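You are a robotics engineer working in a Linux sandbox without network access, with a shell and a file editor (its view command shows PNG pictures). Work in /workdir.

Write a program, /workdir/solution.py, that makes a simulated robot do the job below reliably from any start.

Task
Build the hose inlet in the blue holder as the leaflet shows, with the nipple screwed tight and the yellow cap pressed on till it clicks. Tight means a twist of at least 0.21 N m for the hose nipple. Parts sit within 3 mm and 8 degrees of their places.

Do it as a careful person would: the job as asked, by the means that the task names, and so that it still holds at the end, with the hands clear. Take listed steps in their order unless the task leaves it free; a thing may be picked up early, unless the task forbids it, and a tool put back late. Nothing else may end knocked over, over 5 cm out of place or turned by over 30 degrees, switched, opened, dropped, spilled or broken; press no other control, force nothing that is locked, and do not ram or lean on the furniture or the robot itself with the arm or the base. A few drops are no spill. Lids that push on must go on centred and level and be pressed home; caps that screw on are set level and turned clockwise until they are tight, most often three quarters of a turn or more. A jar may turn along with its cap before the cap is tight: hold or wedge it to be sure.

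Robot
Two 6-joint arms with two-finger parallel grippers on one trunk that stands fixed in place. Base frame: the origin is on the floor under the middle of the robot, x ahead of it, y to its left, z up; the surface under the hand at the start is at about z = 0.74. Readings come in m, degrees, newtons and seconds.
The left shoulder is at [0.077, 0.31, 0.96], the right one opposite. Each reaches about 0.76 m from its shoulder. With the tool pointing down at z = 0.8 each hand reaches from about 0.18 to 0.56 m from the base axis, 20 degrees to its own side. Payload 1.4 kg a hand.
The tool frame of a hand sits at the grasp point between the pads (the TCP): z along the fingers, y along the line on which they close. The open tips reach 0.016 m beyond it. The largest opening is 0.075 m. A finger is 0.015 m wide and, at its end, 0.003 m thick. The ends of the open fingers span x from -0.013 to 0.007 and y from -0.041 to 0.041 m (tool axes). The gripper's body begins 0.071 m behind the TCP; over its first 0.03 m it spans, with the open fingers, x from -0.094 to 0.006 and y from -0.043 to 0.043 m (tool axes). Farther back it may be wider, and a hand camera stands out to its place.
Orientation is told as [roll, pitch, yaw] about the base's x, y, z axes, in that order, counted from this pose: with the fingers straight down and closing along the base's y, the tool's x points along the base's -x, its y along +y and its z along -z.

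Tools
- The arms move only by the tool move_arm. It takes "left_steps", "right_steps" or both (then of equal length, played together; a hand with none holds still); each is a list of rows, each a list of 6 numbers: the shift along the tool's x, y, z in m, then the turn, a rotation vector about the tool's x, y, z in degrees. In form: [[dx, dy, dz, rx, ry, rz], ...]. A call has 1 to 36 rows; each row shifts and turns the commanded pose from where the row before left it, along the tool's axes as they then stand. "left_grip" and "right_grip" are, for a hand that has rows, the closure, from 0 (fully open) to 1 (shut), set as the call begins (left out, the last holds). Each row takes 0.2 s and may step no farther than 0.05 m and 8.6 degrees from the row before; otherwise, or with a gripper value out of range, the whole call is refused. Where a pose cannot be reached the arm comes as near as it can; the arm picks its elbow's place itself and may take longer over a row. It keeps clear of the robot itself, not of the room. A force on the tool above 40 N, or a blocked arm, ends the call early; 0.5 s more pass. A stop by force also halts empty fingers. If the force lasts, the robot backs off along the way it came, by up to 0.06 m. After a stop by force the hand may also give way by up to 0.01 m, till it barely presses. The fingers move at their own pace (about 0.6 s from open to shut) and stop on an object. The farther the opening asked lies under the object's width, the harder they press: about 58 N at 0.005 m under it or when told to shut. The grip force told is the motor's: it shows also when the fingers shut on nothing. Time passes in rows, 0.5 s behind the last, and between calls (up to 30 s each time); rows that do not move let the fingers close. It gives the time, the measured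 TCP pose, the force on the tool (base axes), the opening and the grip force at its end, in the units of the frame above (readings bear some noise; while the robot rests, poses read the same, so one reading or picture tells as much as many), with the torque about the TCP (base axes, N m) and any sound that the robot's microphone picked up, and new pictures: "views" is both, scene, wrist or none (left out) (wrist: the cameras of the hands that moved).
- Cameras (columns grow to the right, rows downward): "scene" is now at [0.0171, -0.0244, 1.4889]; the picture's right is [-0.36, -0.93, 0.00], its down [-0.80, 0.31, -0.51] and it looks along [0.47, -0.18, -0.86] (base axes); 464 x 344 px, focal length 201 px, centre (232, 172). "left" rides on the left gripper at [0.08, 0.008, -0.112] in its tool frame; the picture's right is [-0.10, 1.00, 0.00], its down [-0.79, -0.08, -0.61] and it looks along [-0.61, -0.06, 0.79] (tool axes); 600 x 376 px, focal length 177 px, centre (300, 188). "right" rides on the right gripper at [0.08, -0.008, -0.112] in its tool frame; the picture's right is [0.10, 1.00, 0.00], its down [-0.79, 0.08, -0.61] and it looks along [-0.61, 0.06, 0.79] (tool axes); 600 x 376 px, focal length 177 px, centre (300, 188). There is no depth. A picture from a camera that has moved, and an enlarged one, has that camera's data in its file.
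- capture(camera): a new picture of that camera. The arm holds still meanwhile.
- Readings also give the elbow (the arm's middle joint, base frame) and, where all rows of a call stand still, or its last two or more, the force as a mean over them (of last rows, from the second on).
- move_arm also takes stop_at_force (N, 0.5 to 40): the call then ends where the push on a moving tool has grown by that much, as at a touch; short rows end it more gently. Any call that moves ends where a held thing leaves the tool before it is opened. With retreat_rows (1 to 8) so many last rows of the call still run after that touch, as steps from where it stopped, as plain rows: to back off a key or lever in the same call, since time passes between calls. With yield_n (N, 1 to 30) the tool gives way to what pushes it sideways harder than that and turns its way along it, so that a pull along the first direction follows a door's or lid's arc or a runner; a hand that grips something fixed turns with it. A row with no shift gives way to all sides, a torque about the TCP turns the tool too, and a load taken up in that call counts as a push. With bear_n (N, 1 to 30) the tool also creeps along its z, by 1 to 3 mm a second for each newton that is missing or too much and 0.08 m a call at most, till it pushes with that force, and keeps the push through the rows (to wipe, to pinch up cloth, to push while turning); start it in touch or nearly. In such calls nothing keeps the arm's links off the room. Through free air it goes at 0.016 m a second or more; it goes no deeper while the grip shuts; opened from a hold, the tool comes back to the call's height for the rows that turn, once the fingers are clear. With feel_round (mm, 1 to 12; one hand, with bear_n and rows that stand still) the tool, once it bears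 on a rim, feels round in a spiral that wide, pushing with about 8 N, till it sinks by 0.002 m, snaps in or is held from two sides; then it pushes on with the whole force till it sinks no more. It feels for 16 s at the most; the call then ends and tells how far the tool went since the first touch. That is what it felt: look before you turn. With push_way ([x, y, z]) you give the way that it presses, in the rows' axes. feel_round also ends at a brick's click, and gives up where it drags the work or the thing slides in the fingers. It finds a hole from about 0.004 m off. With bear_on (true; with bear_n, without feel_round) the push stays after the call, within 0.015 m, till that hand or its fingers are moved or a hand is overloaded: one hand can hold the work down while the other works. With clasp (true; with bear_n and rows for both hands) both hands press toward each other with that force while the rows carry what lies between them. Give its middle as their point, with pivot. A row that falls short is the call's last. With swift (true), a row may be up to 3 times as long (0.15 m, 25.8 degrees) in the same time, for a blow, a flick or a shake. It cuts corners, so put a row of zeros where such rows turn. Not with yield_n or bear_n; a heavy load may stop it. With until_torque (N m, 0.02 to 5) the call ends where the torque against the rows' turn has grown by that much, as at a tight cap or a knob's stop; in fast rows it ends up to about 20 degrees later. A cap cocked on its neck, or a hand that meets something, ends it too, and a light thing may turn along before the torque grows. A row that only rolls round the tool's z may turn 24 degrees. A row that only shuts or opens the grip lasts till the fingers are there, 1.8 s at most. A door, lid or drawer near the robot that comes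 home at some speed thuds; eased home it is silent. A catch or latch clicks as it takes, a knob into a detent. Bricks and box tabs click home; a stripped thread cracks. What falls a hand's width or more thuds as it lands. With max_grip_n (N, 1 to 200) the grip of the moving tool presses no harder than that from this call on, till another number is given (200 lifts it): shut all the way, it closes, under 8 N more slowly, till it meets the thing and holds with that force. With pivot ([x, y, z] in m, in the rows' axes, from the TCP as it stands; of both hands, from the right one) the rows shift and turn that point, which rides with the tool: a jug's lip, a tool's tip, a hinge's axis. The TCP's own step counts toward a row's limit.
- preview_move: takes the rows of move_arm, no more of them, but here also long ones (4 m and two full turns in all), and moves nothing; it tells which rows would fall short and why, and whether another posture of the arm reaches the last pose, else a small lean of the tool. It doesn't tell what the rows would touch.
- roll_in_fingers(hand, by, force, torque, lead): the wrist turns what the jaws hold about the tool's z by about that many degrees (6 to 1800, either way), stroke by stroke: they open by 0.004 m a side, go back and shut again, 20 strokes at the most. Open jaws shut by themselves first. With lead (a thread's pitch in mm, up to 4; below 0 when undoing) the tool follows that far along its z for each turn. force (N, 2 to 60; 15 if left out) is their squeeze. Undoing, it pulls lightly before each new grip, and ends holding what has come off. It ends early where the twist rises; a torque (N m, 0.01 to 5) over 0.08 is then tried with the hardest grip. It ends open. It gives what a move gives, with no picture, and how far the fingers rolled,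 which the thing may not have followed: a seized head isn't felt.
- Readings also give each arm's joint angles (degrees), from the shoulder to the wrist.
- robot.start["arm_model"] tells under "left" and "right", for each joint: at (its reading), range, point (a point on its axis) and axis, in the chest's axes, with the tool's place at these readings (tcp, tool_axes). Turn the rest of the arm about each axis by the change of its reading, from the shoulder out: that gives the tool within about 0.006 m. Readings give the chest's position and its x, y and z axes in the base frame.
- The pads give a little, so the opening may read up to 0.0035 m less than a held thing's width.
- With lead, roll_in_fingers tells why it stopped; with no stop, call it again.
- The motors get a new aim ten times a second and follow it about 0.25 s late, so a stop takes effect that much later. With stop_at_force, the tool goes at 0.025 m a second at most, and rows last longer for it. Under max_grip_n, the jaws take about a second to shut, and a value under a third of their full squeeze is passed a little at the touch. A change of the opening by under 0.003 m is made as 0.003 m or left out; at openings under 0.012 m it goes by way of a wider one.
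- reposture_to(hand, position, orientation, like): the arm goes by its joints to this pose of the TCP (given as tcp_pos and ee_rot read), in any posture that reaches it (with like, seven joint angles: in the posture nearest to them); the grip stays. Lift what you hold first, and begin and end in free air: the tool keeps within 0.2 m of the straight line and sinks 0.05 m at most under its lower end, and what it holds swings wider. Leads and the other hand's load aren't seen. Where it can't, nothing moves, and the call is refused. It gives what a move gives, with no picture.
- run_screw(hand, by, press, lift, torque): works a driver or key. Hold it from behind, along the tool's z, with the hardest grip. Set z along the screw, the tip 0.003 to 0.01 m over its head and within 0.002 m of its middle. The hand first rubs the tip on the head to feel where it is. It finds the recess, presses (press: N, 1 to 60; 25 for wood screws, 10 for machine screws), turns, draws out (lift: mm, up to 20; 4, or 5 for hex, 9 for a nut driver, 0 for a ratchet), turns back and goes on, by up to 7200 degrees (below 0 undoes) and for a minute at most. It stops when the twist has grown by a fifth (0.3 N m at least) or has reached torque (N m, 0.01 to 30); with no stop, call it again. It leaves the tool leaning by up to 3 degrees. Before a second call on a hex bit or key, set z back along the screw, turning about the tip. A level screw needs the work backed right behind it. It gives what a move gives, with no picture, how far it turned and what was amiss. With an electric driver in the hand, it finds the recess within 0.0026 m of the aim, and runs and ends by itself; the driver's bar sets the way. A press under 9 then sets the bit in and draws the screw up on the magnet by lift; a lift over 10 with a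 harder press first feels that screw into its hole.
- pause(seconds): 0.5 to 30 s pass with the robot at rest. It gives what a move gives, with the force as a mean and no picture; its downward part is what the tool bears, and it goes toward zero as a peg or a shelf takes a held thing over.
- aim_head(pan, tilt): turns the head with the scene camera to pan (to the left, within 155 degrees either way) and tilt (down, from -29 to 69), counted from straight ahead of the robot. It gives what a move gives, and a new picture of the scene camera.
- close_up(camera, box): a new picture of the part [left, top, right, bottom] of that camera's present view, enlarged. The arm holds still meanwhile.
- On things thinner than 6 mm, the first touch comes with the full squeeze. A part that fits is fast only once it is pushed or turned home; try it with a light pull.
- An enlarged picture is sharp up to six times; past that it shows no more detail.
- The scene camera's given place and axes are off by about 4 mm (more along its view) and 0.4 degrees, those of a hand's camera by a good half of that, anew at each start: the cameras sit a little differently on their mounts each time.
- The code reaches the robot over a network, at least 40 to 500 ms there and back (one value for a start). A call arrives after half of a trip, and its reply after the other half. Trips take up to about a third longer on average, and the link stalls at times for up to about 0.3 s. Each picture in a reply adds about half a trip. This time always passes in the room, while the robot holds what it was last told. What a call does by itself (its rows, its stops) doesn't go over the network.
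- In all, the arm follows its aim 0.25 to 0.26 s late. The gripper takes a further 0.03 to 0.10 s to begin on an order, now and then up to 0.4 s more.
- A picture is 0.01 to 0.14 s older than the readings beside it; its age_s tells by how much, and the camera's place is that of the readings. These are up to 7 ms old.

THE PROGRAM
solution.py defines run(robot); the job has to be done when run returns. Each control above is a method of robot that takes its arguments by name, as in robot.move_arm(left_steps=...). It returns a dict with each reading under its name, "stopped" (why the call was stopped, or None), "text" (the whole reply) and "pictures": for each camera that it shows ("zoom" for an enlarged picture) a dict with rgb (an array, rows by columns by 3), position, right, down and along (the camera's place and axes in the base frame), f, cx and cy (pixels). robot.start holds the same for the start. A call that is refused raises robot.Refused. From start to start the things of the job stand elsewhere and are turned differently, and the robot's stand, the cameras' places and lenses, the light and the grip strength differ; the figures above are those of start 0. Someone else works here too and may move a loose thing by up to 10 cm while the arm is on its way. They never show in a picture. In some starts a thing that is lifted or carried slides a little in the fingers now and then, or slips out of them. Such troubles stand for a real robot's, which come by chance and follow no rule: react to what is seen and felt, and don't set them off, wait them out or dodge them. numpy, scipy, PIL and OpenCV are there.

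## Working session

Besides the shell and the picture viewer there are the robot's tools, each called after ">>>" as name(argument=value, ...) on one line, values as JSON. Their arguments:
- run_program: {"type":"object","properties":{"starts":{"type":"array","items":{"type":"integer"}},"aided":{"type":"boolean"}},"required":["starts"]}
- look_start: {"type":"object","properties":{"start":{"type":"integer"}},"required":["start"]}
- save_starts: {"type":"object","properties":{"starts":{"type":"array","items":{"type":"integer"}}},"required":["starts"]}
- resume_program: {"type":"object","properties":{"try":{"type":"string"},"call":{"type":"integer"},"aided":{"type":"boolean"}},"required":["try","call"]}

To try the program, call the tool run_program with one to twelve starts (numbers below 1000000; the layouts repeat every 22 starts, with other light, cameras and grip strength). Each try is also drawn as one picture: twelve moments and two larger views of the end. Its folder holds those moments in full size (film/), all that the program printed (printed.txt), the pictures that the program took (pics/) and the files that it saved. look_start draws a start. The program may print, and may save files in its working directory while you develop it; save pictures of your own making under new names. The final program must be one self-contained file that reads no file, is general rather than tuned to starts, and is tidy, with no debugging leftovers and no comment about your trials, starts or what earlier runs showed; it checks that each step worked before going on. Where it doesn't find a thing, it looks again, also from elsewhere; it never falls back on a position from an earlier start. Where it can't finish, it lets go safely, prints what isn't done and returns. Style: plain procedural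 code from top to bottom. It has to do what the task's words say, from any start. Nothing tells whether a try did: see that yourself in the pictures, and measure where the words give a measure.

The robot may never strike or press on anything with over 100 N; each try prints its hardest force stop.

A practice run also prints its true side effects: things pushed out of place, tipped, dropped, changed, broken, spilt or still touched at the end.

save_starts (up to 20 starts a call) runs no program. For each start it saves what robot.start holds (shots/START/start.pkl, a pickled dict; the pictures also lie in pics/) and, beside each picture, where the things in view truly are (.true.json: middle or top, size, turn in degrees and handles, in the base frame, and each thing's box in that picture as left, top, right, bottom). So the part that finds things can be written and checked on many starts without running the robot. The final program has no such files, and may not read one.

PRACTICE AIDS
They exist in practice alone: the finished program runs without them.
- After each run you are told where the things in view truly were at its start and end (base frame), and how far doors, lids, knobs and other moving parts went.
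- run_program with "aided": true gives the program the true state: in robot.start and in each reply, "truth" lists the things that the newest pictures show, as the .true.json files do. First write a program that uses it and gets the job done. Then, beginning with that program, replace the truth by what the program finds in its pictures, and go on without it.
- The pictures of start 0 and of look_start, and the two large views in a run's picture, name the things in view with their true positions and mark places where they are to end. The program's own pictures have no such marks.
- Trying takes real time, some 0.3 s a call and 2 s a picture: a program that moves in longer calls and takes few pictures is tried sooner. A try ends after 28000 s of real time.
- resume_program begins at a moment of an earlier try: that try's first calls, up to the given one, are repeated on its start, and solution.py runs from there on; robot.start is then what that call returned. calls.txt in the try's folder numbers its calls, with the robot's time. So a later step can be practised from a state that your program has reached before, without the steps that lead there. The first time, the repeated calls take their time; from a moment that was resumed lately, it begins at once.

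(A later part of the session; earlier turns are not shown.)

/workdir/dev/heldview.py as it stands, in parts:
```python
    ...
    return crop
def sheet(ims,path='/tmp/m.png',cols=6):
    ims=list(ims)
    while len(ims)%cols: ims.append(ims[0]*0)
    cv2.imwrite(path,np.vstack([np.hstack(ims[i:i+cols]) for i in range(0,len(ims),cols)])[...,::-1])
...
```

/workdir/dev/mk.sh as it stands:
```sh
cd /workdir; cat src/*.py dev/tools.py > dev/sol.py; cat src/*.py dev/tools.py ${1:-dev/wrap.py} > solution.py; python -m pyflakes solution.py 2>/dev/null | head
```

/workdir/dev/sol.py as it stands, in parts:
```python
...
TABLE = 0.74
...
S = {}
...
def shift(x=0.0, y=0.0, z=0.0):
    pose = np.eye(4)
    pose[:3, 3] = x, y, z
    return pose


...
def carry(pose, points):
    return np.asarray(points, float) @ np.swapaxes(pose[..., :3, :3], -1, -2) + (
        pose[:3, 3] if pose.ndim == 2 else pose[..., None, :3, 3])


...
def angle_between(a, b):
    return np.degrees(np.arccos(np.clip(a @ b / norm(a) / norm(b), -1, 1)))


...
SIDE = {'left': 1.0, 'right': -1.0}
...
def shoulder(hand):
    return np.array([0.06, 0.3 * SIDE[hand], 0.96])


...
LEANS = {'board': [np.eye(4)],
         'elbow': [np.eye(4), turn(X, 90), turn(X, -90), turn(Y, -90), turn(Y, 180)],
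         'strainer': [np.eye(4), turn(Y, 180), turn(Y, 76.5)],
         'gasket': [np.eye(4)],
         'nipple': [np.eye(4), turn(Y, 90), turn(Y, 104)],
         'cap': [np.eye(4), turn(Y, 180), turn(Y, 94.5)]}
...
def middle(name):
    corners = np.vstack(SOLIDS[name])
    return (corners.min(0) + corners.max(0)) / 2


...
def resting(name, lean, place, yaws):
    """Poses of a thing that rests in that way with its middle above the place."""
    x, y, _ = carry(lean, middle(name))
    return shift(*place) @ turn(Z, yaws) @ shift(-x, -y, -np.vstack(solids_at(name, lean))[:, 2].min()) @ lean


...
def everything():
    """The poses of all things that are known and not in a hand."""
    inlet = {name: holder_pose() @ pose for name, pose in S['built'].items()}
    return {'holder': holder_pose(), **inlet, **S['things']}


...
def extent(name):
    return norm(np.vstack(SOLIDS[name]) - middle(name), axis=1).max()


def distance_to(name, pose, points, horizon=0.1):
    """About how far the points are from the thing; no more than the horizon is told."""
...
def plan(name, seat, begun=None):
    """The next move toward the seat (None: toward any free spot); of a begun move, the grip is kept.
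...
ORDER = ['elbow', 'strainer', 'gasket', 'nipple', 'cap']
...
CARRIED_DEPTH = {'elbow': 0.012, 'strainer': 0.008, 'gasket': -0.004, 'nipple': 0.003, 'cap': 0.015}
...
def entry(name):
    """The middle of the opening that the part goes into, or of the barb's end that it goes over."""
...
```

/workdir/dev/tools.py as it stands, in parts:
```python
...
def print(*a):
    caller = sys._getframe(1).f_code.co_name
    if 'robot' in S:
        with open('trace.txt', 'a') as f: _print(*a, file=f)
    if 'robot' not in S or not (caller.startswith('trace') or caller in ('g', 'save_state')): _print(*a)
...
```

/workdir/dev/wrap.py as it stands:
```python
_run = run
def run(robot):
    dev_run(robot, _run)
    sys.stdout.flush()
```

```bash
cd /workdir && cat src/30_shapes.py src/58_clearance.py src/20_kinematics.py
```

```text
# ---------------------------------------------------------------- shapes
# A solid is convex and given by its corners. A shape is a list of patches:
# (colour, solids whose common outline shows that colour, solids that may hide it).
# A part's frame lies in the middle of its foot, with z up as the part sits in the inlet.

def turned(*profile, sides=36):
    angles = np.radians(np.arange(sides) * 360 / sides + 30)
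    return np.vstack([np.c_[r * np.cos(angles), r * np.sin(angles), np.full(sides, z)]
                      for r, z in profile]) / 1000


def block(x, y, z, bevel=0.0):
    low, high = np.array([x, y, z], float).T
    signs = np.array([[i, j, k] for i in (-1, 1) for j in (-1, 1) for k in (-1, 1)])
    halves = [(high - low) / 2 - bevel * (1 - axis) for axis in np.eye(3)[:3 if bevel else 1]]
    return np.vstack([(low + high) / 2 + signs * half for half in halves]) / 1000


def finger_solids(gap):
    """Both fingers in the tool's frame."""
    solids = []
    for side in (-1, 1):
        rings = [np.array([[x, side * (y + 500 * gap), z] for x, y in (
            (front, inner), (front, outer), (back, inner), (back, inner + 1.5))]) / 1000
            for z, back, front, inner, outer in FINGER]
        solids += [np.vstack(pair) for pair in zip(rings, rings[1:])]
    return solids


# Sections of a finger: z, x of its back and its front, y of its inner and its outer face.
FINGER = np.array([(14.7, -4.1, 5.9, 0.0, 2.78), (10.7, -10.0, 5.9, 0.05, 3.57),
                   (-11.55, -28.6, 5.75, 0.66, 7.61), (-26.3, -42.0, 6.1, 1.76, 13.32),
                   (-51.3, -61.2, 6.0, 2.06, 23.95), (-71.0, -90.0, 6.0, 2.5, 27.0)])
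GRIPPER_BODY = block((-94, 8), (-55, 55), (-110, -64))

NEST = block((-20.63, 20.63), (-20.63, 20.63), (8, 32.08))
BOLT_PLACES = [np.array([x, y, 0]) / 1000 for x in (-46, 46) for y in (-29, 29)]
BOLTS = [turned((4.6, 8.9), (4.6, 12.3), sides=6) + place for place in BOLT_PLACES]
ALONG_OUTLET = shift(z=0.013) @ turn(Y, 90)

SOLIDS = {
    'holder': [block((-54.91, 54.91), (-37.84, 37.84), (0, 8))] + BOLTS
    + [carry(turn(Z, side), block((14, 20.63), (-20.63, 20.63), (8, 32.08))) for side in (0, 90, 180, 270)],
    'leaflet': [np.array([[x, y, z] for x in (-210, 210) for y, z in ((0, 0), (150, 265), (193, 0))]) / 1000],
    'board': [block((-82.5, 82.5), (-28, 28), (0, 10), 1), turned((6.5, 10), (6.5, 20))]
    + [turned((13.5, 10), (13.5, 14.5)) + [x, 0, 0] for x in (-0.055, 0.055)],
    'elbow': [block((-13, 13), (-13, 13), (0, 24), 1.5), turned((12.48, 23), (12.48, 41.05), (11.53, 42)),
              carry(ALONG_OUTLET, turned((9.17, 12), (9.17, 22))),
              carry(ALONG_OUTLET, turned((9.1, 21.6), (10.07, 22.6), (10.07, 37.4)))],
    'strainer': [turned((4.4, 0), (6.15, 2.1), (6.15, 12.7)), turned((9, 12.7), (9, 13.7))],
    'gasket': [turned((9, 0), (9, 2.4))],
    'nipple': [turned((7.65, 0), (9.57, 1.9), (9.57, 11)),
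               np.vstack([turned((15, 11.7), (15, 20.8), sides=6), turned((12.95, 10.5), (12.95, 22), sides=24)]),
               turned((6.33, 21), (6.33, 46.5), (5.2, 52))],
    'cap': [turned((10.9, 0), (10.9, 2.1)), turned((9.58, 2.1), (9.36, 20), (8.35, 21))]}

SHAPES = {
    'holder': [('grey', [block((-54.91, 54.91), (-37.84, 37.84), (4.76, 8), 1.53)], [NEST] + BOLTS),
               ('blue', [NEST], []),
               ('light', [block((-22.15, 22.15), (-34.63, -23.37), (8.35, 8.36))], [NEST])]
    + [('light', [turned((6.02, 8.89), sides=24) + place], [NEST, bolt]) for place, bolt in zip(BOLT_PLACES, BOLTS)],
    'leaflet': [('white', [SOLIDS['leaflet'][0][[0, 1, 3, 4]]], [])],
    'board': [('white', SOLIDS['board'][:1], [])],
    'elbow': [('yellow', SOLIDS['elbow'], [])],
    'strainer': [('grey', SOLIDS['strainer'], []), ('dark', [turned((5.27, 13.7))], []),
                 ('any', [turned((9, 13.7))], [])],
    'gasket': [('red', SOLIDS['gasket'], [])],
    'nipple': [('yellow', SOLIDS['nipple'], [])],
    'cap': [('yellow', SOLIDS['cap'], [])]}

# The ways in which a thing can rest on a level surface; the first is upright.
LEANS = {'board': [np.eye(4)],
         'elbow': [np.eye(4), turn(X, 90), turn(X, -90), turn(Y, -90), turn(Y, 180)],
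         'strainer': [np.eye(4), turn(Y, 180), turn(Y, 76.5)],
         'gasket': [np.eye(4)],
         'nipple': [np.eye(4), turn(Y, 90), turn(Y, 104)],
         'cap': [np.eye(4), turn(Y, 180), turn(Y, 94.5)]}


def tumbled(name):
    """The leans of a part that has come to rest against something."""
    if name == 'elbow':
        return [turn(Y, tilt) @ turn(Z, roll) for tilt in range(18, 180, 18)
                for roll in np.linspace(0, 360, int(18 * np.sin(np.radians(tilt))) + 1, endpoint=False)]
    return [turn(Y, tilt) for tilt in range(15, 91 if name == 'gasket' else 180, 15)]


def middle(name):
    corners = np.vstack(SOLIDS[name])
    return (corners.min(0) + corners.max(0)) / 2


def solids_at(name, pose):
    return [carry(pose, solid) for solid in SOLIDS[name]]


def resting(name, lean, place, yaws):
    """Poses of a thing that rests in that way with its middle above the place."""
    x, y, _ = carry(lean, middle(name))
    return shift(*place) @ turn(Z, yaws) @ shift(-x, -y, -np.vstack(solids_at(name, lean))[:, 2].min()) @ lean


def yaws_of(name, lean, step=15):
    """The turns about the vertical that can be told apart."""
    if name in ('elbow', 'board') or abs(lean[2, 2]) < 0.999:
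        return np.arange(0, 180 if name == 'board' else 360, step)
    return np.arange(0, 60 if name == 'nipple' else 1, step)


# ---------------------------------------------------------------- keeping clear

FACES = {name: [np.unique(ConvexHull(solid).equations.round(5), axis=0) for solid in solids]
         for name, solids in SOLIDS.items()}


def extent(name):
    return norm(np.vstack(SOLIDS[name]) - middle(name), axis=1).max()


def distance_to(name, pose, points, horizon=0.1):
    """About how far the points are from the thing; no more than the horizon is told."""
    local = carry(inv(pose), points)
    near = norm(local - middle(name), axis=-1) < extent(name) + horizon
    distance = np.full(near.shape, horizon)
    for faces in FACES[name]:
        distance[near] = np.minimum(distance[near], (local[near] @ faces[:, :3].T + faces[:, 3]).max(1))
    return distance


def finger_balls(gap):
    """Points on both fingers, each with a margin that grows toward the root: rows (x, y, z, radius)."""
    balls = []
    for z in (14.7, 10.7, 4, -4, -12, -23, -36, -51):
        back, front, inner, outer = (np.interp(-z, -FINGER[:, 0], column) for column in FINGER.T[1:])
        for x in np.linspace(back, front, int((front - back) / 11) + 2):
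            thickness = np.interp(x, (back, front), (inner + 1.5, outer))
            balls += [(x, side * (500 * gap + y), z, (14.7 - z) / 15) for side in (-1, 1) for y in (inner, thickness)]
    return np.array(balls) / 1000


def hand_balls(gap):
    rack = [(x, y * (500 * gap + 16), -74, 19) for x in (-89, -61, -33, -5) for y in (-1, 0, 1)]
    body = [(-44, 0, z, 38) for z in (-105, -140, -175)] + [(86, 0, -124, 30), (40, 0, -131, 16)]
    return np.vstack([finger_balls(gap), np.array(rack + body) / 1000])


def clearance(hand, poses, gap, skip=(), load=None):
    """For each tool pose: the room between hand or load and the things, and above the bench."""
    balls = hand_balls(gap)
    if load:
        balls = np.vstack([balls] + [np.r_[solid.mean(0), norm(solid - solid.mean(0), axis=1).max()]
                                     for solid in solids_at(*load)])
    roll = turn(Z, SIDE[hand] * joints_for(hand, poses)[:, 5])
    wrist = carry(poses @ shift(*-WRIST_TO_TCP) @ roll, [[-0.08, 0, 0], [0, 0, -WRIST]])
    points = np.concatenate([carry(poses, balls[:, :3]), wrist], 1)
    radii = np.r_[balls[:, 3], 0.048, 0.055]
    own_base = np.maximum(points[..., 0] - 0.25, points[..., 2] - TABLE - 0.06)
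    mast = norm(points[..., :2], axis=-1) - 0.13
    room = np.minimum((np.minimum(own_base, mast) - radii).min(1), 0.04)
    for name, pose in everything().items():
        if name not in skip:
            margin = 0.01 * (name == 'leaflet')
            room = np.minimum(room, (distance_to(name, pose, points) - radii - margin).min(1))
    return room, (points[..., 2] - radii).min(1) - TABLE


# ---------------------------------------------------------------- arm geometry

SIDE = {'left': 1.0, 'right': -1.0}
LOWEST = np.array([-110.0, -25.0, 32.0, -80.0, 8.0, -118.0])
HIGHEST = np.array([110.0, 105.0, 160.0, 88.0, 172.0, 118.0])
UPPER_ARM, FOREARM, FOREARM_BEND, WRIST = 0.264, 0.2523, 13.75, 0.0738
WRIST_TO_TCP = np.array([0.044, 0.0, 0.1664])
# The joints' stiffness in N m per degree, and what the links bend on top of the joints' give.
STIFFNESS, BENDING = np.radians([80, 80, 80, 40, 10, 10]), 0.12


def shoulder(hand):
    return np.array([0.06, 0.3 * SIDE[hand], 0.96])


def tool_pose(hand, q):
    s = SIDE[hand]
    q = np.moveaxis(q, -1, 0)
    return (shift(*shoulder(hand)) @ turn(Z, -s * q[0]) @ shift(0.02) @ turn(Y, q[1])
            @ shift(z=UPPER_ARM) @ turn(Y, q[2] - FOREARM_BEND) @ shift(z=FOREARM)
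            @ turn(Y, q[3] + FOREARM_BEND) @ shift(z=WRIST) @ turn(X, s * (90 - q[4]))
            @ turn(Z, -s * q[5]) @ shift(*WRIST_TO_TCP))


def joints_for(hand, pose):
    """Joint angles for one pose or many; out of reach, the arm stays short of full stretch, where it sways."""
    s = SIDE[hand]
    wrist = pose[..., :3, 3] - pose[..., :3, :3] @ WRIST_TO_TCP - shoulder(hand)
    azimuth = heading(wrist)
    local = turn(Z, -azimuth) @ pose
    pitch = np.arctan2(local[..., 0, 2], local[..., 2, 2]) % (2 * np.pi)
    lean = -np.degrees(np.arcsin(np.clip(local[..., 1, 2], -1, 1)))
    roll = heading((turn(X, -lean) @ turn(Y, -np.degrees(pitch)) @ local)[..., :3, 0])
    out = np.hypot(wrist[..., 0], wrist[..., 1]) - 0.02 - WRIST * np.sin(pitch)
    up = wrist[..., 2] - WRIST * np.cos(pitch)
    cosine = (out ** 2 + up ** 2 - UPPER_ARM ** 2 - FOREARM ** 2) / (2 * UPPER_ARM * FOREARM)
    bend = np.maximum(np.arccos(np.clip(cosine, -1, 1)), np.radians(LOWEST[2] - FOREARM_BEND))
    lift = np.arctan2(out, up) - np.arctan2(FOREARM * np.sin(bend), UPPER_ARM + FOREARM * np.cos(bend))
    lift, bend, pitch = np.degrees(lift), np.degrees(bend) + FOREARM_BEND, np.degrees(pitch)
    return np.stack([-s * azimuth, lift, bend, pitch - lift - bend, 90 - s * lean, -s * roll], -1)


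def leeway(hand, pose):
    """Degrees left to the nearest joint limit, with 2.5 mm of spare reach as one; below zero: out of reach."""
    q = read_joints(hand, pose)
    reach, most = ((UPPER_ARM + FOREARM) * np.cos(np.radians(bend - FOREARM_BEND) / 2)
                   for bend in (q[..., 2], LOWEST[2]))
    return np.minimum(np.minimum(q - LOWEST, HIGHEST - q).min(-1), (most - reach) / 0.0025)
```

```bash
cd /workdir && python - <<'EOF'
import pickle, numpy as np
L=pickle.load(open('dev/layouts.pkl','rb'))
print(type(L), len(L))
k=list(L)[0] if isinstance(L,dict) else 0
print(L[k] if not isinstance(L[k],dict) else {a:str(b)[:200] for a,b in L[k].items()})
EOF
cat dev/fake.py | head -60
```

```text
<class 'dict'> 20
{'things': "{'leaflet': array([[-0.03277594,  0.9994544 , -0.00407939,  0.72771107],\n       [-0.9994606 , -0.03278402, -0.00193052,  0.03980346],\n       [-0.00206321,  0.00401392,  0.99998982,  0.73994729],\n     ", 'state': '[ 5.02945232e-01 -5.71263596e-02 -8.97127747e+01 -8.35885821e-08\n -8.46702779e-09  6.30574588e-05  1.34451756e-03 -2.40023205e-03\n  7.14934080e-07  0.00000000e+00  0.00000000e+00  0.00000000e+00\n  0.0'}
import sys; sys.path.insert(0,'dev')
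from sol import *
import sol
class Fake:
    def __init__(s,n):
        s.D=pickle.load(open(f'dev/mosaic/{n}.pkl','rb')); s.start=s.D['start']; s.n=0
    def aim_head(s,**k): return s.D['reply']
    def close_up(s,camera,box):
        s.n+=1
        p=s.D['pic']; x0,y0,x1,y1=box; k=min(464/(x1-x0),344/(y1-y0))
        crop=s.D['M'][6*y0:6*y1,6*x0:6*x1]
        rgb=cv2.resize(crop,None,fx=k/6,fy=k/6,interpolation=cv2.INTER_AREA)
        return {'pictures':{'zoom':dict(p,rgb=rgb,f=p['f']*k,cx=(p['cx']-x0)*k,cy=(p['cy']-y0)*k)}}
NAMES={'board':'inlet parts board','elbow':'inlet elbow','nipple':'hose nipple','cap':'dust cap','gasket':'fibre gasket','strainer':'mesh strainer'}
def setup(n):
    r=Fake(n); S.clear(); S.update(robot=r,clicked=False,held={},things={},built={},failed=[],lens=dict(r.start['pictures'])); start_calibration(r.start)
    return r
if __name__=='__main__':
    import os; os.makedirs('/tmp/fk',exist_ok=True)
    out={}
    for n in map(int,sys.argv[1:]) if len(sys.argv)>1 else range(20):
        r=setup(n); Q={}
        def tr(what,view,shape,pose,covers,q,change=None):
            Q[what]=q; img=view['rgb'].copy()
            for _,_,pl,_ in outline(view,shape,pose,covers):
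                for u,v in pl: img[int(v),int(u)]=(255,0,255)
            cv2.imwrite(f'/tmp/fk/{n}_{what}.png',img[...,::-1])
        sol.trace=tr
        t=time.process_time(); find_fixtures(); survey(['board'],0.55); survey(list(NAMES)[1:])
        line=f"{n:2d} pics {r.n} cpu {time.process_time()-t:.1f} leaf {Q['leaflet']:.2f} H {Q['holder']:.2f} {S['state'][:3].round(3)}"
        for k,v in NAMES.items():
            if k not in S['things']: line+=f' | {k} MISSING'; continue
            P=S['things'][k]; e=norm(carry(P,middle(k))-r.D['truth'][v]['centre'])*1000 if v in r.D['truth'] else -1
            line+=f" | {k[:3]} {Q.get(k,0):.2f} {e:.0f}mm {angle_between(P[:3,2],Z):.0f}"
        print(line); out[n]=dict(things=dict(S['things']),state=S['state'].copy())
```

```bash
cd /workdir && cat > dev/lay.py <<'EOF'
import sys; sys.path.insert(0,'dev')
from sol import *
L=pickle.load(open('dev/layouts.pkl','rb'))
img=np.full((760,1300,3),255,np.uint8)
def px(p): return int(650-p[1]*1100), int(960-p[0]*1100)
C={'elbow':(0,140,255),'strainer':(90,90,90),'gasket':(0,0,255),'nipple':(0,160,0),'cap':(255,0,255),'board':(200,200,200)}
for h in SIDE:
    for r in (0.55,0.6,0.65): cv2.circle(img,px(shoulder(h)),int(r*1100),(220,220,220),1)
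for n,l in L.items():
    T=l['things']; H=l['state'][:2]
    cv2.rectangle(img,px(H+0.005),px(H-0.005),(255,0,0),-1)
    a,b=carry(T['leaflet'],[[-0.21,0,0],[0.21,0,0]]); cv2.line(img,px(a),px(b),(180,180,180),1)
    row=[]
    for k in ORDER:
        if k in T:
            p=carry(T[k],middle(k)); cv2.circle(img,px(p),5,C[k],-1); cv2.putText(img,str(n),px(p),0,0.35,(0,0,0),1)
            row.append('%s %.2f/%.2f'%(k[:3],min(norm((p-shoulder(h))[:2]) for h in SIDE),norm(p[:2]-H)))
    print(n,H.round(2),row)
cv2.imwrite('/tmp/m.png',img)
EOF
python dev/lay.py
```

```text
0 [ 0.5  -0.06] ['elb 0.28/0.23', 'str 0.48/0.10', 'gas 0.42/0.23', 'nip 0.45/0.08', 'cap 0.53/0.10']
1 [0.45 0.  ] ['elb 0.41/0.13', 'str 0.51/0.10', 'gas 0.40/0.22', 'nip 0.57/0.17', 'cap 0.37/0.13']
2 [ 0.45 -0.  ] ['elb 0.49/0.13', 'str 0.55/0.15', 'gas 0.36/0.13', 'nip 0.53/0.22', 'cap 0.61/0.15']
3 [ 0.56 -0.1 ] ['elb 0.64/0.12', 'str 0.45/0.09', 'gas 0.45/0.20', 'nip 0.49/0.21', 'cap 0.45/0.14']
4 [0.45 0.05] ['elb 0.51/0.13', 'str 0.60/0.14', 'gas 0.47/0.25', 'nip 0.56/0.14', 'cap 0.50/0.09']
5 [0.51 0.  ] ['elb 0.55/0.20', 'str 0.47/0.11', 'gas 0.40/0.23', 'nip 0.59/0.11', 'cap 0.42/0.25']
6 [ 0.45 -0.06] ['elb 0.59/0.39', 'str 0.46/0.12', 'gas 0.45/0.23', 'nip 0.36/0.19', 'cap 0.33/0.13']
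7 [ 0.5  -0.04] ['elb 0.36/0.30', 'str 0.39/0.18', 'gas 0.50/0.18', 'nip 0.58/0.22', 'cap 0.44/0.22']
8 [ 0.5  -0.05] ['elb 0.57/0.11', 'str 0.38/0.13', 'gas 0.46/0.18', 'nip 0.65/0.15', 'cap 0.48/0.16']
9 [ 0.49 -0.04] ['elb 0.50/0.36', 'str 0.49/0.21', 'gas 0.39/0.16', 'nip 0.42/0.17', 'cap 0.45/0.10']
10 [ 0.46 -0.15] ['elb 0.51/0.09', 'str 0.37/0.24', 'gas 0.40/0.12', 'nip 0.60/0.18', 'cap 0.45/0.24']
11 [ 0.5 -0.1] ['elb 0.64/0.16', 'str 0.38/0.11', 'gas 0.45/0.14', 'nip 0.41/0.29', 'cap 0.40/0.13']
12 [ 0.46 -0.15] ['elb 0.28/0.15', 'str 0.57/0.15', 'gas 0.40/0.21', 'nip 0.36/0.07', 'cap 0.36/0.25']
13 [ 0.45 -0.05] ['elb 0.35/0.11', 'str 0.38/0.09', 'gas 0.46/0.20', 'nip 0.41/0.12', 'cap 0.35/0.17']
14 [0.46 0.05] ['elb 0.42/0.32', 'str 0.33/0.15', 'gas 0.32/0.20', 'nip 0.29/0.30', 'cap 0.35/0.18']
15 [0.45 0.05] ['elb 0.38/0.20', 'str 0.56/0.14', 'gas 0.28/0.23', 'nip 0.52/0.05', 'cap 0.41/0.26']
16 [ 0.45 -0.15] ['elb 0.38/0.12', 'str 0.61/0.23', 'gas 0.44/0.23', 'nip 0.51/0.09', 'cap 0.37/0.23']
17 [ 0.5  -0.15] ['elb 0.32/0.15', 'str 0.51/0.05', 'gas 0.56/0.18', 'nip 0.41/0.06', 'cap 0.49/0.19']
18 [ 0.54 -0.09] ['elb 0.44/0.11', 'str 0.46/0.08', 'gas 0.44/0.20', 'nip 0.68/0.15', 'cap 0.48/0.24']
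19 [ 0.46 -0.11] ['elb 0.52/0.35', 'str 0.46/0.12', 'gas 0.53/0.23', 'nip 0.39/0.22', 'cap 0.52/0.10']
```

```bash
cd /workdir && python - <<'EOF'
import sys; sys.path.insert(0,'dev')
from sol import *
L=pickle.load(open('dev/layouts.pkl','rb'))
for k in ORDER: print(k,[int(angle_between(l['things'][k][:3,2],Z)) for l in L.values() if k in l['things']])
EOF
cat > dev/farplan.py <<'EOF'
import sys, os; os.environ['OMP_NUM_THREADS']='1'; os.environ['OPENBLAS_NUM_THREADS']='1'; sys.path.insert(0,'dev')
import sol
from sol import *
from multiprocessing import Pool
K={'elbow':4,'strainer':4,'gasket':3,'nipple':2,'cap':1}
def one(a):
    run,name,li,r,seed=a
    rng=np.random.default_rng(seed)
    S.clear(); S.update(pickle.load(open(f'runs/{run}/state_{K[name]}.pkl','rb'))); S['failed']=[]
    if name=='elbow': S['built']={}
    S['things'].pop(name,None)
    for _ in range(5000):
        p=np.array([rng.uniform(0.4,0.8),rng.uniform(-0.42,0.33),TABLE])
        if abs(min(norm((p-shoulder(h))[:2]) for h in SIDE)-r)<0.003 and min(distance_to(o,q,p[None]+0.005*Z)[0] for o,q in everything().items())>extent(name)+0.02: break
    else: return None
    S['things'][name]=resting(name,LEANS[name][li],p,np.array([rng.uniform(0,360)]))[0]
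    out=[]
    sol.trace_plan=lambda n,total,*a: out.append(total)
    try: plan(name,entry(name)@shift(z=-CARRIED_DEPTH[name]))
    except Trouble: out.append(np.inf)
    return name,li,r,round(out[0],1),p[:2].round(2)
if __name__=='__main__':
    runs=['051_start80','051_start84','051_start81','051_start89']
    cases=[('elbow',0),('strainer',2),('nipple',2),('cap',2),('gasket',0)]
    R=[0.64,0.67,0.69,0.71]
    jobs=[(runs[k%4],n,li,r,k*100+int(r*100)) for n,li in cases for r in R for k in range(int(sys.argv[1]))]
    with Pool() as P: O=[o for o in P.map(one,jobs,1) if o]
    for n,li in cases:
        for r in R: print(n,li,r,[float(o[3]) for o in O if o[:3]==(n,li,r)])
EOF
time python dev/farplan.py 6
```

```text
elbow [0, 0, 0, 0, 0, 0, 0, 0, 0, 0, 0, 0, 0, 0, 0, 0, 0, 0, 0, 0]
strainer [0, 0, 0, 0, 0, 0, 0, 0, 0, 0, 0, 0, 0, 0, 0, 0, 0, 75, 0, 0]
gasket [0, 0, 0, 0, 0, 0, 0, 0, 0, 0, 0, 0, 0, 0, 0, 0, 0, 0, 0, 0]
nipple [89, 90, 89, 106, 89, 89, 89, 87, 88, 89, 91, 88, 90, 101, 105, 90, 90, 92, 88, 89]
cap [0, 0, 0, 0, 0, 0, 0, 0, 0, 0, 0, 0, 0, 0, 0, 0, 0, 0, 0, 0]
Still running in the background as job /tmp/bash_jobs.1000/cf57ad7871e8 (pid 13006).
```

```bash
kill -- -$(cat /tmp/bash_jobs.1000/cf57ad7871e8/pid); cd /workdir && sed -i "s/cases=\[.*/cases=[('elbow',0),('strainer',0),('nipple',1),('cap',0),('gasket',0)]/; s/R=\[0.64,0.67,0.69,0.71\]/R=[0.65,0.68,0.70]/" dev/farplan.py && time timeout 560 python dev/farplan.py 4
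```

```text
elbow 0 0.65 [6.1, 5.9, 6.4, 6.8]
elbow 0 0.68 [6.8, 8.7, 7.6, 8.1]
elbow 0 0.7 [7.8, 9.5, inf, inf]
strainer 0 0.65 [4.8, 7.4, 24.3, 5.3]
strainer 0 0.68 [7.1, 8.8, 7.8, 7.8]
strainer 0 0.7 [inf, inf, inf, inf]
nipple 1 0.65 [13.9, 14.7, 9.6, 7.3]
nipple 1 0.68 [16.3, 35.3, inf, 7.1]
nipple 1 0.7 [inf, inf, inf, inf]
cap 0 0.65 [4.7, 6.1, 23.1, 5.2]
cap 0 0.68 [7.1, inf, 7.7, 7.4]
cap 0 0.7 [inf, inf, inf, inf]
gasket 0 0.65 [4.8, 7.4, 44.2, 5.3]
gasket 0 0.68 [17.8, 28.8, 27.8, inf]
gasket 0 0.7 [inf, inf, inf, inf]
real	2m49.734s
user	5m32.227s
sys	0m2.727s
```

```bash
cd /workdir && sh dev/mk.sh
```

```text
(no output)
```

>>> run_program(starts=[105,106,107,110,111,112,113,114,115,116,117,118])

```text
start 105: the program ran to its end; ended at 708 s after 560 calls; force stops 0; side effects: none; picture: runs/053_start105/film.png
truly, at the start (base frame, m): inlet elbow middle [0.366, -0.215, 0.761], turned 25.0 degrees; hose nipple middle [0.441, -0.138, 0.753], turned -16.0 degrees; dust cap middle [0.549, -0.331, 0.75], turned 155.0 degrees; inlet parts board middle [0.551, 0.022, 0.751], turned -81.0 degrees
truly, at the end (base frame, m): inlet elbow middle [0.5, -0.163, 0.781], turned -92.0 degrees; hose nipple middle [0.5, -0.15, 0.819], turned -68.0 degrees; dust cap middle [0.5, -0.15, 0.839], turned 170.0 degrees
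Done: elbow into the holder
Done: strainer into the elbow
Done: gasket onto the strainer
The nipple is tightened to about 0.47 N m.
Done: nipple screwed tight
Done: cap pressed on
cpu 97.2

start 106: the program ran to its end; ended at 806 s after 624 calls; force stops 0; side effects: none; picture: runs/053_start106/film.png
truly, at the start (base frame, m): inlet elbow middle [0.446, -0.076, 0.761], turned 88.0 degrees; mesh strainer middle [0.503, -0.164, 0.747], turned -69.0 degrees; fibre gasket middle [0.449, 0.07, 0.761], turned -81.0 degrees; hose nipple middle [0.675, -0.01, 0.753], turned 2.0 degrees; dust cap middle [0.546, -0.341, 0.75], turned -118.0 degrees; inlet parts board middle [0.449, 0.07, 0.751], turned -81.0 degrees
truly, at the end (base frame, m): inlet elbow middle [0.55, -0.113, 0.781], turned -92.0 degrees; mesh strainer middle [0.55, -0.1, 0.783], turned -86.0 degrees; fibre gasket middle [0.55, -0.099, 0.792], turned -83.0 degrees; hose nipple middle [0.55, -0.1, 0.819], turned -170.0 degrees; dust cap middle [0.55, -0.1, 0.839], turned -82.0 degrees
Done: elbow into the holder
Done: strainer into the elbow
Done: gasket onto the strainer
Trying again: the nipple slipped from the fingers
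Trying again: the hand does not get to the nipple
The nipple is tightened to about 0.39 N m.
Done: nipple screwed tight
Done: cap pressed on
cpu 139.5

start 107: the program ran to its end; ended at 991 s after 555 calls; force stops 0; side effects: none; picture: runs/053_start107/film.png
truly, at the start (base frame, m): inlet elbow middle [0.545, -0.437, 0.761], turned 146.0 degrees; mesh strainer middle [0.402, 0.012, 0.747], turned 90.0 degrees; hose nipple middle [0.386, 0.109, 0.753], turned -106.0 degrees; dust cap middle [0.545, -0.134, 0.75], turned -175.0 degrees; inlet parts board middle [0.54, 0.113, 0.751], turned -101.0 degrees
truly, at the end (base frame, m): inlet elbow middle [0.45, -0.113, 0.781], turned -92.0 degrees; mesh strainer middle [0.45, -0.1, 0.783], turned 69.0 degrees; hose nipple middle [0.45, -0.1, 0.819], turned 70.0 degrees; dust cap middle [0.45, -0.1, 0.838], turned -159.0 degrees
Done: elbow into the holder
Done: strainer into the elbow
Done: gasket onto the strainer
The nipple is tightened to about 0.41 N m.
Done: nipple screwed tight
Done: cap pressed on
cpu 85.3

start 110: the program ran to its end; ended at 757 s after 558 calls; force stops 0; side effects: none; picture: runs/053_start110/film.png
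truly, at the start (base frame, m): inlet elbow middle [0.29, -0.135, 0.761], turned 155.0 degrees; mesh strainer middle [0.514, -0.152, 0.747], turned 26.0 degrees; fibre gasket middle [0.456, 0.179, 0.761], turned -129.0 degrees; hose nipple middle [0.426, -0.035, 0.753], turned 34.0 degrees; dust cap middle [0.523, 0.05, 0.75], turned -175.0 degrees; inlet parts board middle [0.456, 0.179, 0.751], turned -129.0 degrees
truly, at the end (base frame, m): inlet elbow middle [0.5, -0.063, 0.781], turned -92.0 degrees; mesh strainer middle [0.5, -0.05, 0.783], turned 33.0 degrees; fibre gasket middle [0.501, -0.05, 0.792], turned 166.0 degrees; hose nipple middle [0.5, -0.05, 0.819], turned -84.0 degrees; dust cap middle [0.5, -0.05, 0.838], turned 171.0 degrees
Done: elbow into the holder
Done: strainer into the elbow
Done: gasket onto the strainer
The nipple is tightened to about 0.45 N m.
Done: nipple screwed tight
Done: cap pressed on
cpu 72.0

start 111: the program ran to its end; ended at 927 s after 563 calls; force stops 0; side effects: none; picture: runs/053_start111/film.png
truly, at the start (base frame, m): inlet elbow middle [0.436, -0.133, 0.761], turned 6.0 degrees; mesh strainer middle [0.519, 0.075, 0.747], turned -54.0 degrees; fibre gasket middle [0.453, 0.225, 0.761], turned -93.0 degrees; hose nipple middle [0.592, 0.094, 0.753], turned 118.0 degrees; dust cap middle [0.329, 0.039, 0.75], turned -76.0 degrees; inlet parts board middle [0.453, 0.225, 0.751], turned -93.0 degrees
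truly, at the end (base frame, m): inlet elbow middle [0.449, -0.013, 0.781], turned -92.0 degrees; mesh strainer middle [0.45, 0.0, 0.783], turned -72.0 degrees; hose nipple middle [0.45, 0.0, 0.819], turned -37.0 degrees; dust cap middle [0.45, 0.0, 0.838], turned -121.0 degrees
Done: elbow into the holder
Done: strainer into the elbow
Done: gasket onto the strainer
The nipple is tightened to about 0.42 N m.
Done: nipple screwed tight
Done: cap pressed on
cpu 104.8

start 112: the program ran to its end; ended at 761 s after 497 calls; force stops 0; side effects: none; picture: runs/053_start112/film.png
truly, at the start (base frame, m): inlet elbow middle [0.512, -0.115, 0.761], turned 78.0 degrees; mesh strainer middle [0.571, -0.092, 0.747], turned 23.0 degrees; fibre gasket middle [0.354, 0.09, 0.761], turned -91.0 degrees; hose nipple middle [0.574, 0.178, 0.753], turned 48.0 degrees; dust cap middle [0.6, -0.017, 0.75], turned -152.0 degrees; inlet parts board middle [0.354, 0.09, 0.751], turned -91.0 degrees
truly, at the end (base frame, m): inlet elbow middle [0.45, -0.013, 0.781], turned -92.0 degrees; fibre gasket middle [0.45, 0.0, 0.792], turned -22.0 degrees; hose nipple middle [0.45, 0.0, 0.819], turned -53.0 degrees; dust cap middle [0.45, 0.0, 0.838], turned -138.0 degrees
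Done: elbow into the holder
Done: strainer into the elbow
Done: gasket onto the strainer
The nipple is tightened to about 0.45 N m.
Done: nipple screwed tight
Done: cap pressed on
cpu 100.0

start 113: the program ran to its end; ended at 824 s after 565 calls; force stops 0; side effects: none; picture: runs/053_start113/film.png
truly, at the start (base frame, m): inlet elbow middle [0.666, -0.138, 0.761], turned -6.0 degrees; mesh strainer middle [0.461, -0.112, 0.747], turned -88.0 degrees; fibre gasket middle [0.435, 0.068, 0.761], turned -124.0 degrees; hose nipple middle [0.498, 0.104, 0.756], turned -151.0 degrees; dust cap middle [0.497, -0.227, 0.75], turned -169.0 degrees; inlet parts board middle [0.434, 0.068, 0.751], turned -124.0 degrees
truly, at the end (base frame, m): inlet elbow middle [0.55, -0.113, 0.781], turned -92.0 degrees; mesh strainer middle [0.55, -0.101, 0.783], turned -80.0 degrees; fibre gasket middle [0.55, -0.1, 0.792], turned -136.0 degrees; hose nipple middle [0.55, -0.1, 0.819], turned 10.0 degrees; dust cap middle [0.55, -0.1, 0.838], turned 159.0 degrees
Done: elbow into the holder
Done: strainer into the elbow
Done: gasket onto the strainer
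The nipple is tightened to about 0.38 N m.
Done: nipple screwed tight
Done: cap pressed on
cpu 73.9

start 114: the program ran to its end; ended at 906 s after 611 calls; force stops 0; side effects: none; picture: runs/053_start114/film.png
truly, at the start (base frame, m): inlet elbow middle [0.516, -0.06, 0.761], turned -27.0 degrees; mesh strainer middle [0.591, 0.021, 0.747], turned 20.0 degrees; fibre gasket middle [0.531, 0.283, 0.761], turned -62.0 degrees; hose nipple middle [0.587, 0.089, 0.753], turned 131.0 degrees; dust cap middle [0.529, 0.101, 0.75], turned 164.0 degrees; inlet parts board middle [0.531, 0.283, 0.751], turned -62.0 degrees; leaflet middle [0.741, 0.005, 0.873], turned -93.0 degrees
truly, at the end (base frame, m): inlet elbow middle [0.449, 0.037, 0.781], turned -92.0 degrees; hose nipple middle [0.45, 0.05, 0.819], turned 67.0 degrees; dust cap middle [0.45, 0.05, 0.838], turned 149.0 degrees
Done: elbow into the holder
Done: strainer into the elbow
Done: gasket onto the strainer
Trying again: the nipple slipped from the fingers
The nipple is tightened to about 0.40 N m.
Done: nipple screwed tight
Done: cap pressed on
cpu 140.8

start 115: the program ran to its end; ended at 840 s after 524 calls; force stops 0; side effects: none; picture: runs/053_start115/film.png
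truly, at the start (base frame, m): inlet elbow middle [0.59, -0.183, 0.761], turned -70.0 degrees; mesh strainer middle [0.487, 0.106, 0.747], turned -26.0 degrees; fibre gasket middle [0.45, 0.22, 0.761], turned -128.0 degrees; hose nipple middle [0.596, -0.06, 0.753], turned -25.0 degrees; dust cap middle [0.47, -0.248, 0.75], turned -108.0 degrees; inlet parts board middle [0.45, 0.22, 0.751], turned -128.0 degrees
truly, at the end (base frame, m): inlet elbow middle [0.5, -0.012, 0.781], turned -91.0 degrees; mesh strainer middle [0.501, 0.0, 0.783], turned -29.0 degrees; fibre gasket middle [0.5, 0.0, 0.792], turned -165.0 degrees; hose nipple middle [0.5, 0.0, 0.819], turned -4.0 degrees; dust cap middle [0.5, 0.0, 0.839], turned -34.0 degrees
Done: elbow into the holder
Trying again: the strainer is not where it was
Done: strainer into the elbow
Done: gasket onto the strainer
The nipple is tightened to about 0.39 N m.
Done: nipple screwed tight
Done: cap pressed on
cpu 77.4

start 116: the program ran to its end; ended at 698 s after 535 calls; force stops 0; side effects: none; picture: runs/053_start116/film.png
truly, at the start (base frame, m): inlet elbow middle [0.637, -0.389, 0.761], turned 169.0 degrees; mesh strainer middle [0.503, -0.161, 0.747], turned -162.0 degrees; hose nipple middle [0.377, 0.125, 0.753], turned 109.0 degrees; dust cap middle [0.344, -0.131, 0.75], turned 37.0 degrees; inlet parts board middle [0.488, 0.174, 0.751], turned -100.0 degrees
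truly, at the end (base frame, m): inlet elbow middle [0.449, -0.063, 0.781], turned -92.0 degrees; hose nipple middle [0.45, -0.05, 0.819], turned 100.0 degrees; dust cap middle [0.45, -0.05, 0.838], turned 85.0 degrees
Done: elbow into the holder
Done: strainer into the elbow
Done: gasket onto the strainer
The nipple is tightened to about 0.40 N m.
Done: nipple screwed tight
Done: cap pressed on
cpu 96.6

start 117: the program ran to its end; ended at 698 s after 481 calls; force stops 0; side effects: none; picture: runs/053_start117/film.png
truly, at the start (base frame, m): inlet elbow middle [0.418, -0.337, 0.761], turned -27.0 degrees; mesh strainer middle [0.334, 0.023, 0.747], turned -176.0 degrees; fibre gasket middle [0.527, 0.132, 0.761], turned -88.0 degrees; hose nipple middle [0.613, 0.143, 0.753], turned -175.0 degrees; dust cap middle [0.497, -0.269, 0.75], turned 65.0 degrees; leaflet middle [0.695, -0.147, 0.873], turned -94.0 degrees; inlet parts board middle [0.527, 0.132, 0.751], turned -88.0 degrees
truly, at the end (base frame, m): inlet elbow middle [0.499, -0.063, 0.781], turned -92.0 degrees; mesh strainer middle [0.5, -0.05, 0.783], turned 118.0 degrees; hose nipple middle [0.5, -0.05, 0.819], turned 129.0 degrees; dust cap middle [0.5, -0.05, 0.839], turned 66.0 degrees
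Done: elbow into the holder
Done: strainer into the elbow
Done: gasket onto the strainer
The nipple is tightened to about 0.40 N m.
Done: nipple screwed tight
Done: cap pressed on
cpu 81.3

start 118: the program ran to its end; ended at 769 s after 486 calls; force stops 0; side effects: none; picture: runs/053_start118/film.png
truly, at the start (base frame, m): inlet elbow middle [0.594, -0.101, 0.761], turned -180.0 degrees; mesh strainer middle [0.394, -0.131, 0.747], turned 85.0 degrees; hose nipple middle [0.64, -0.013, 0.753], turned -121.0 degrees; dust cap middle [0.529, -0.203, 0.75], turned 31.0 degrees; inlet parts board middle [0.488, 0.128, 0.751], turned -122.0 degrees
truly, at the end (base frame, m): inlet elbow middle [0.499, -0.063, 0.781], turned -92.0 degrees; mesh strainer middle [0.5, -0.05, 0.783], turned 22.0 degrees; hose nipple middle [0.5, -0.05, 0.819], turned -51.0 degrees; dust cap middle [0.5, -0.05, 0.838], turned 47.0 degrees
Done: elbow into the holder
Done: strainer into the elbow
Done: gasket onto the strainer
The nipple is tightened to about 0.43 N m.
Done: nipple screwed tight
Done: cap pressed on
cpu 57.6
```

```bash
cd /workdir; grep -h "socket" runs/053_start*/trace.txt | awk '{print $4,$6,$8}' | sort | uniq -c; grep -h "!!" runs/053_start*/trace.txt | sed 's/c[0-9]* //' | cut -c1-110 | sort | uniq -c | sort -rn | head; grep -B14 -A12 "does not get to" runs/053_start106/trace.txt | cut -c1-170; echo; grep -B5 -A12 "not where it was" runs/053_start115/trace.txt | cut -c1-170; python - <<'EOF'
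import glob,pickle,numpy as np
out=[]
for d in sorted(glob.glob('/workdir/runs/05[123]_start*')):
    L=pickle.load(open(d+'/log.pkl','rb'))['log']
    F=[(max(np.linalg.norm(r[h+'_wrist_force']) for h in ('left','right')),i) for i,(n,k,r) in enumerate(L) if 'left_wrist_force' in r]
    out.append((round(float(max(F)[0]),1),d[-8:],max(F)[1],len(L)))
print(sorted(out)[::-1][:8])
EOF
```

```text
      1 gasket 0.97 0.000
     11 gasket 1.00 0.000
     12 strainer 1.00 0.000
     12   move_arm !!  ['heard: snap']
      1   move_arm !! stopped in row 7 (right hand): the held thing left the tool; the commanded pose is now the []
      1   move_arm !! stopped in row 4 (right hand): the held thing left the tool; the commanded pose is now the []
  [90] c247 fitted nipple right q=0.01 [-0.  -0.  39.1  0.  -0.1 40. ]
c247 NOTE nipple absent leans False
  [91] c249 holder right q=0.92 [-1.1  1.8 -0.6  0.5  0.5  0.1]
  [92] c250 inlet right q=0.47 [-0.1  0.6  0.  -0.  -0.   0. ]
  [93] c251 fitted nipple right q=0.05 [-0.  -0.  32.7 -0.2 -0.2 47.7]
c251 NOTE nipple absent leans False
  [94] c254 board scene q=0.93 
  [95] c255 cap scene q=1.02 
  [96] c257 nipple scene q=0.80 
  [97] c259 sought nipple right q=0.89 
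  [98] c260 sought nipple right q=0.79 
  plan nipple cost 13.5 st 12/77 rank 1 slant -75 from [ 0.598 -0.156  0.763] tilt 20 to [ 0.36  -0.2    0.762] tilt 15
  [99] c263 nipple right q=0.94 [-0.7 -0.3 -0.4  0.1 -0.3  0.1]
  [100] c266 nipple right q=0.96 [ 0.3 -0.9  0.3  2.1 -1.   0.5]
Trying again: the hand does not get to the nipple
  plan nipple cost 17.0 st 12/77 rank 4 slant 0 from [ 0.597 -0.137  0.76 ] tilt 30 to [ 0.359 -0.18   0.763] tilt 0
  [101] c280 nipple right q=0.84 [ -1.7   1.    0.5  -5.9 -42.3   0.8]
  [102] c283 nipple right q=0.68 [ 0.8 -0.2 -0.6 -1.3 -3.1 -1.7]
  c288 at grip: off [ 0.3  0.4 -0.9 -0.1  0.3  0. ] lead [-1.3  0.1 -3.5  0.   0.2  0.2] F [-4.5, -2.5, 1.0] M [0.03, 0.0, 0.02] gap 0.065 grip 0.1
  c289 gripped: off [ 0.8  0.2 -1.4 -0.   0.2  0.1] lead [-1.8  0.3 -3.  -0.1  0.3  0.2] F [1.5, 0.7, 0.5] M [0.04, 0.03, 0.02] gap 0.0515 grip 34.8
  [103] c293 held nipple right q=0.61 [-0.4  0.1 -0.1  0.2 -2.3 -0.1]
  [104] c295 held nipple right q=0.50 [ 0.5 -0.1  0.  -0.1 -3.5  0. ]
  c299 down: off [-0.4 -0.2  0.8 -0.   0.2 -0.1] lead [ 0.5  0.7 -5.3  0.3 -0.2  0.4] F [-0.2, 0.5, 5.2] M [-0.03, -0.03, -0.03] gap 0.0513 grip 35.3
  [105] c305 nipple right q=0.79 [ -8.3  -1.3  -3.3  -0.8 -38.7   0.7]
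  plan nipple cost 5.9 st 1/77 rank 0 slant 50 from [ 0.352 -0.195  0.761] tilt 39 to [ 0.541 -0.1    0.839] tilt 50
  [106] c308 nipple right q=0.89 [-2.7  0.9 -2.  -0.6 -0.7  0.5]
  [107] c311 nipple right q=0.84 [0.2 1.3 0.7 0.4 0.6 0.1]

Done: elbow into the holder
STATE 4 call 78
  plan strainer cost 1.1 st 1/2 rank 0 slant 20 from [0.487 0.106 0.767] tilt 20 to [ 0.5   -0.     0.821] tilt 20
  [39] c82 strainer left q=0.94 [-1.1  0.5  0.7 -0.   0.1  0.4]
  [40] c85 strainer left q=0.00 [0. 0. 0. 0. 0. 0.]
Trying again: the strainer is not where it was
  [41] c88 board scene q=0.91 
  [42] c89 strainer scene q=1.00 
  [43] c89 gasket scene q=0.88 
  [44] c90 nipple scene q=0.79 
  [45] c91 cap scene q=1.02 
  [46] c94 sought strainer left q=0.99 
  [47] c95 sought strainer left q=0.96 
  plan strainer cost 1.6 st 1/2 rank 0 slant 25 from [0.583 0.107 0.769] tilt 25 to [0.499 0.001 0.821] tilt 25
  [48] c98 strainer left q=0.93 [ 1.   2.5 -1.2 -0.   0.1 -0.2]
  [49] c101 strainer left q=0.92 [-0.5  0.1 -0.2  0.   0.1  1.1]
  c102 at grip: off [ 0.2  0.7 -0.9  0.1  0.2  0.3] lead [-1.1  0.1 -2.7  0.1  0.3 -0.3] F [-4.3, 1.3, 0.8] M [0.01, 0.0, 0.02] gap 0.0308 grip 0.1
  c103 gripped: off [-0.9  1.1 -2.8  0.3  0.4  0.1] lead [-0.1 -0.3 -0.7 -0.1  0.  -0.1] F [-0.9, 0.6, 0.7] M [-0.01, -0.01, -0.01] gap 0.0171 grip 13.0
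[(18.0, '_start79', 513, 568), (17.8, '_start99', 500, 532), (16.4, '_start95', 512, 536), (16.1, 'start101', 584, 600), (15.5, 'start100', 526, 541), (13.5, 'start114', 596, 611), (11.9, 'start103', 514, 531), (11.9, '_start98', 494, 510)]
```

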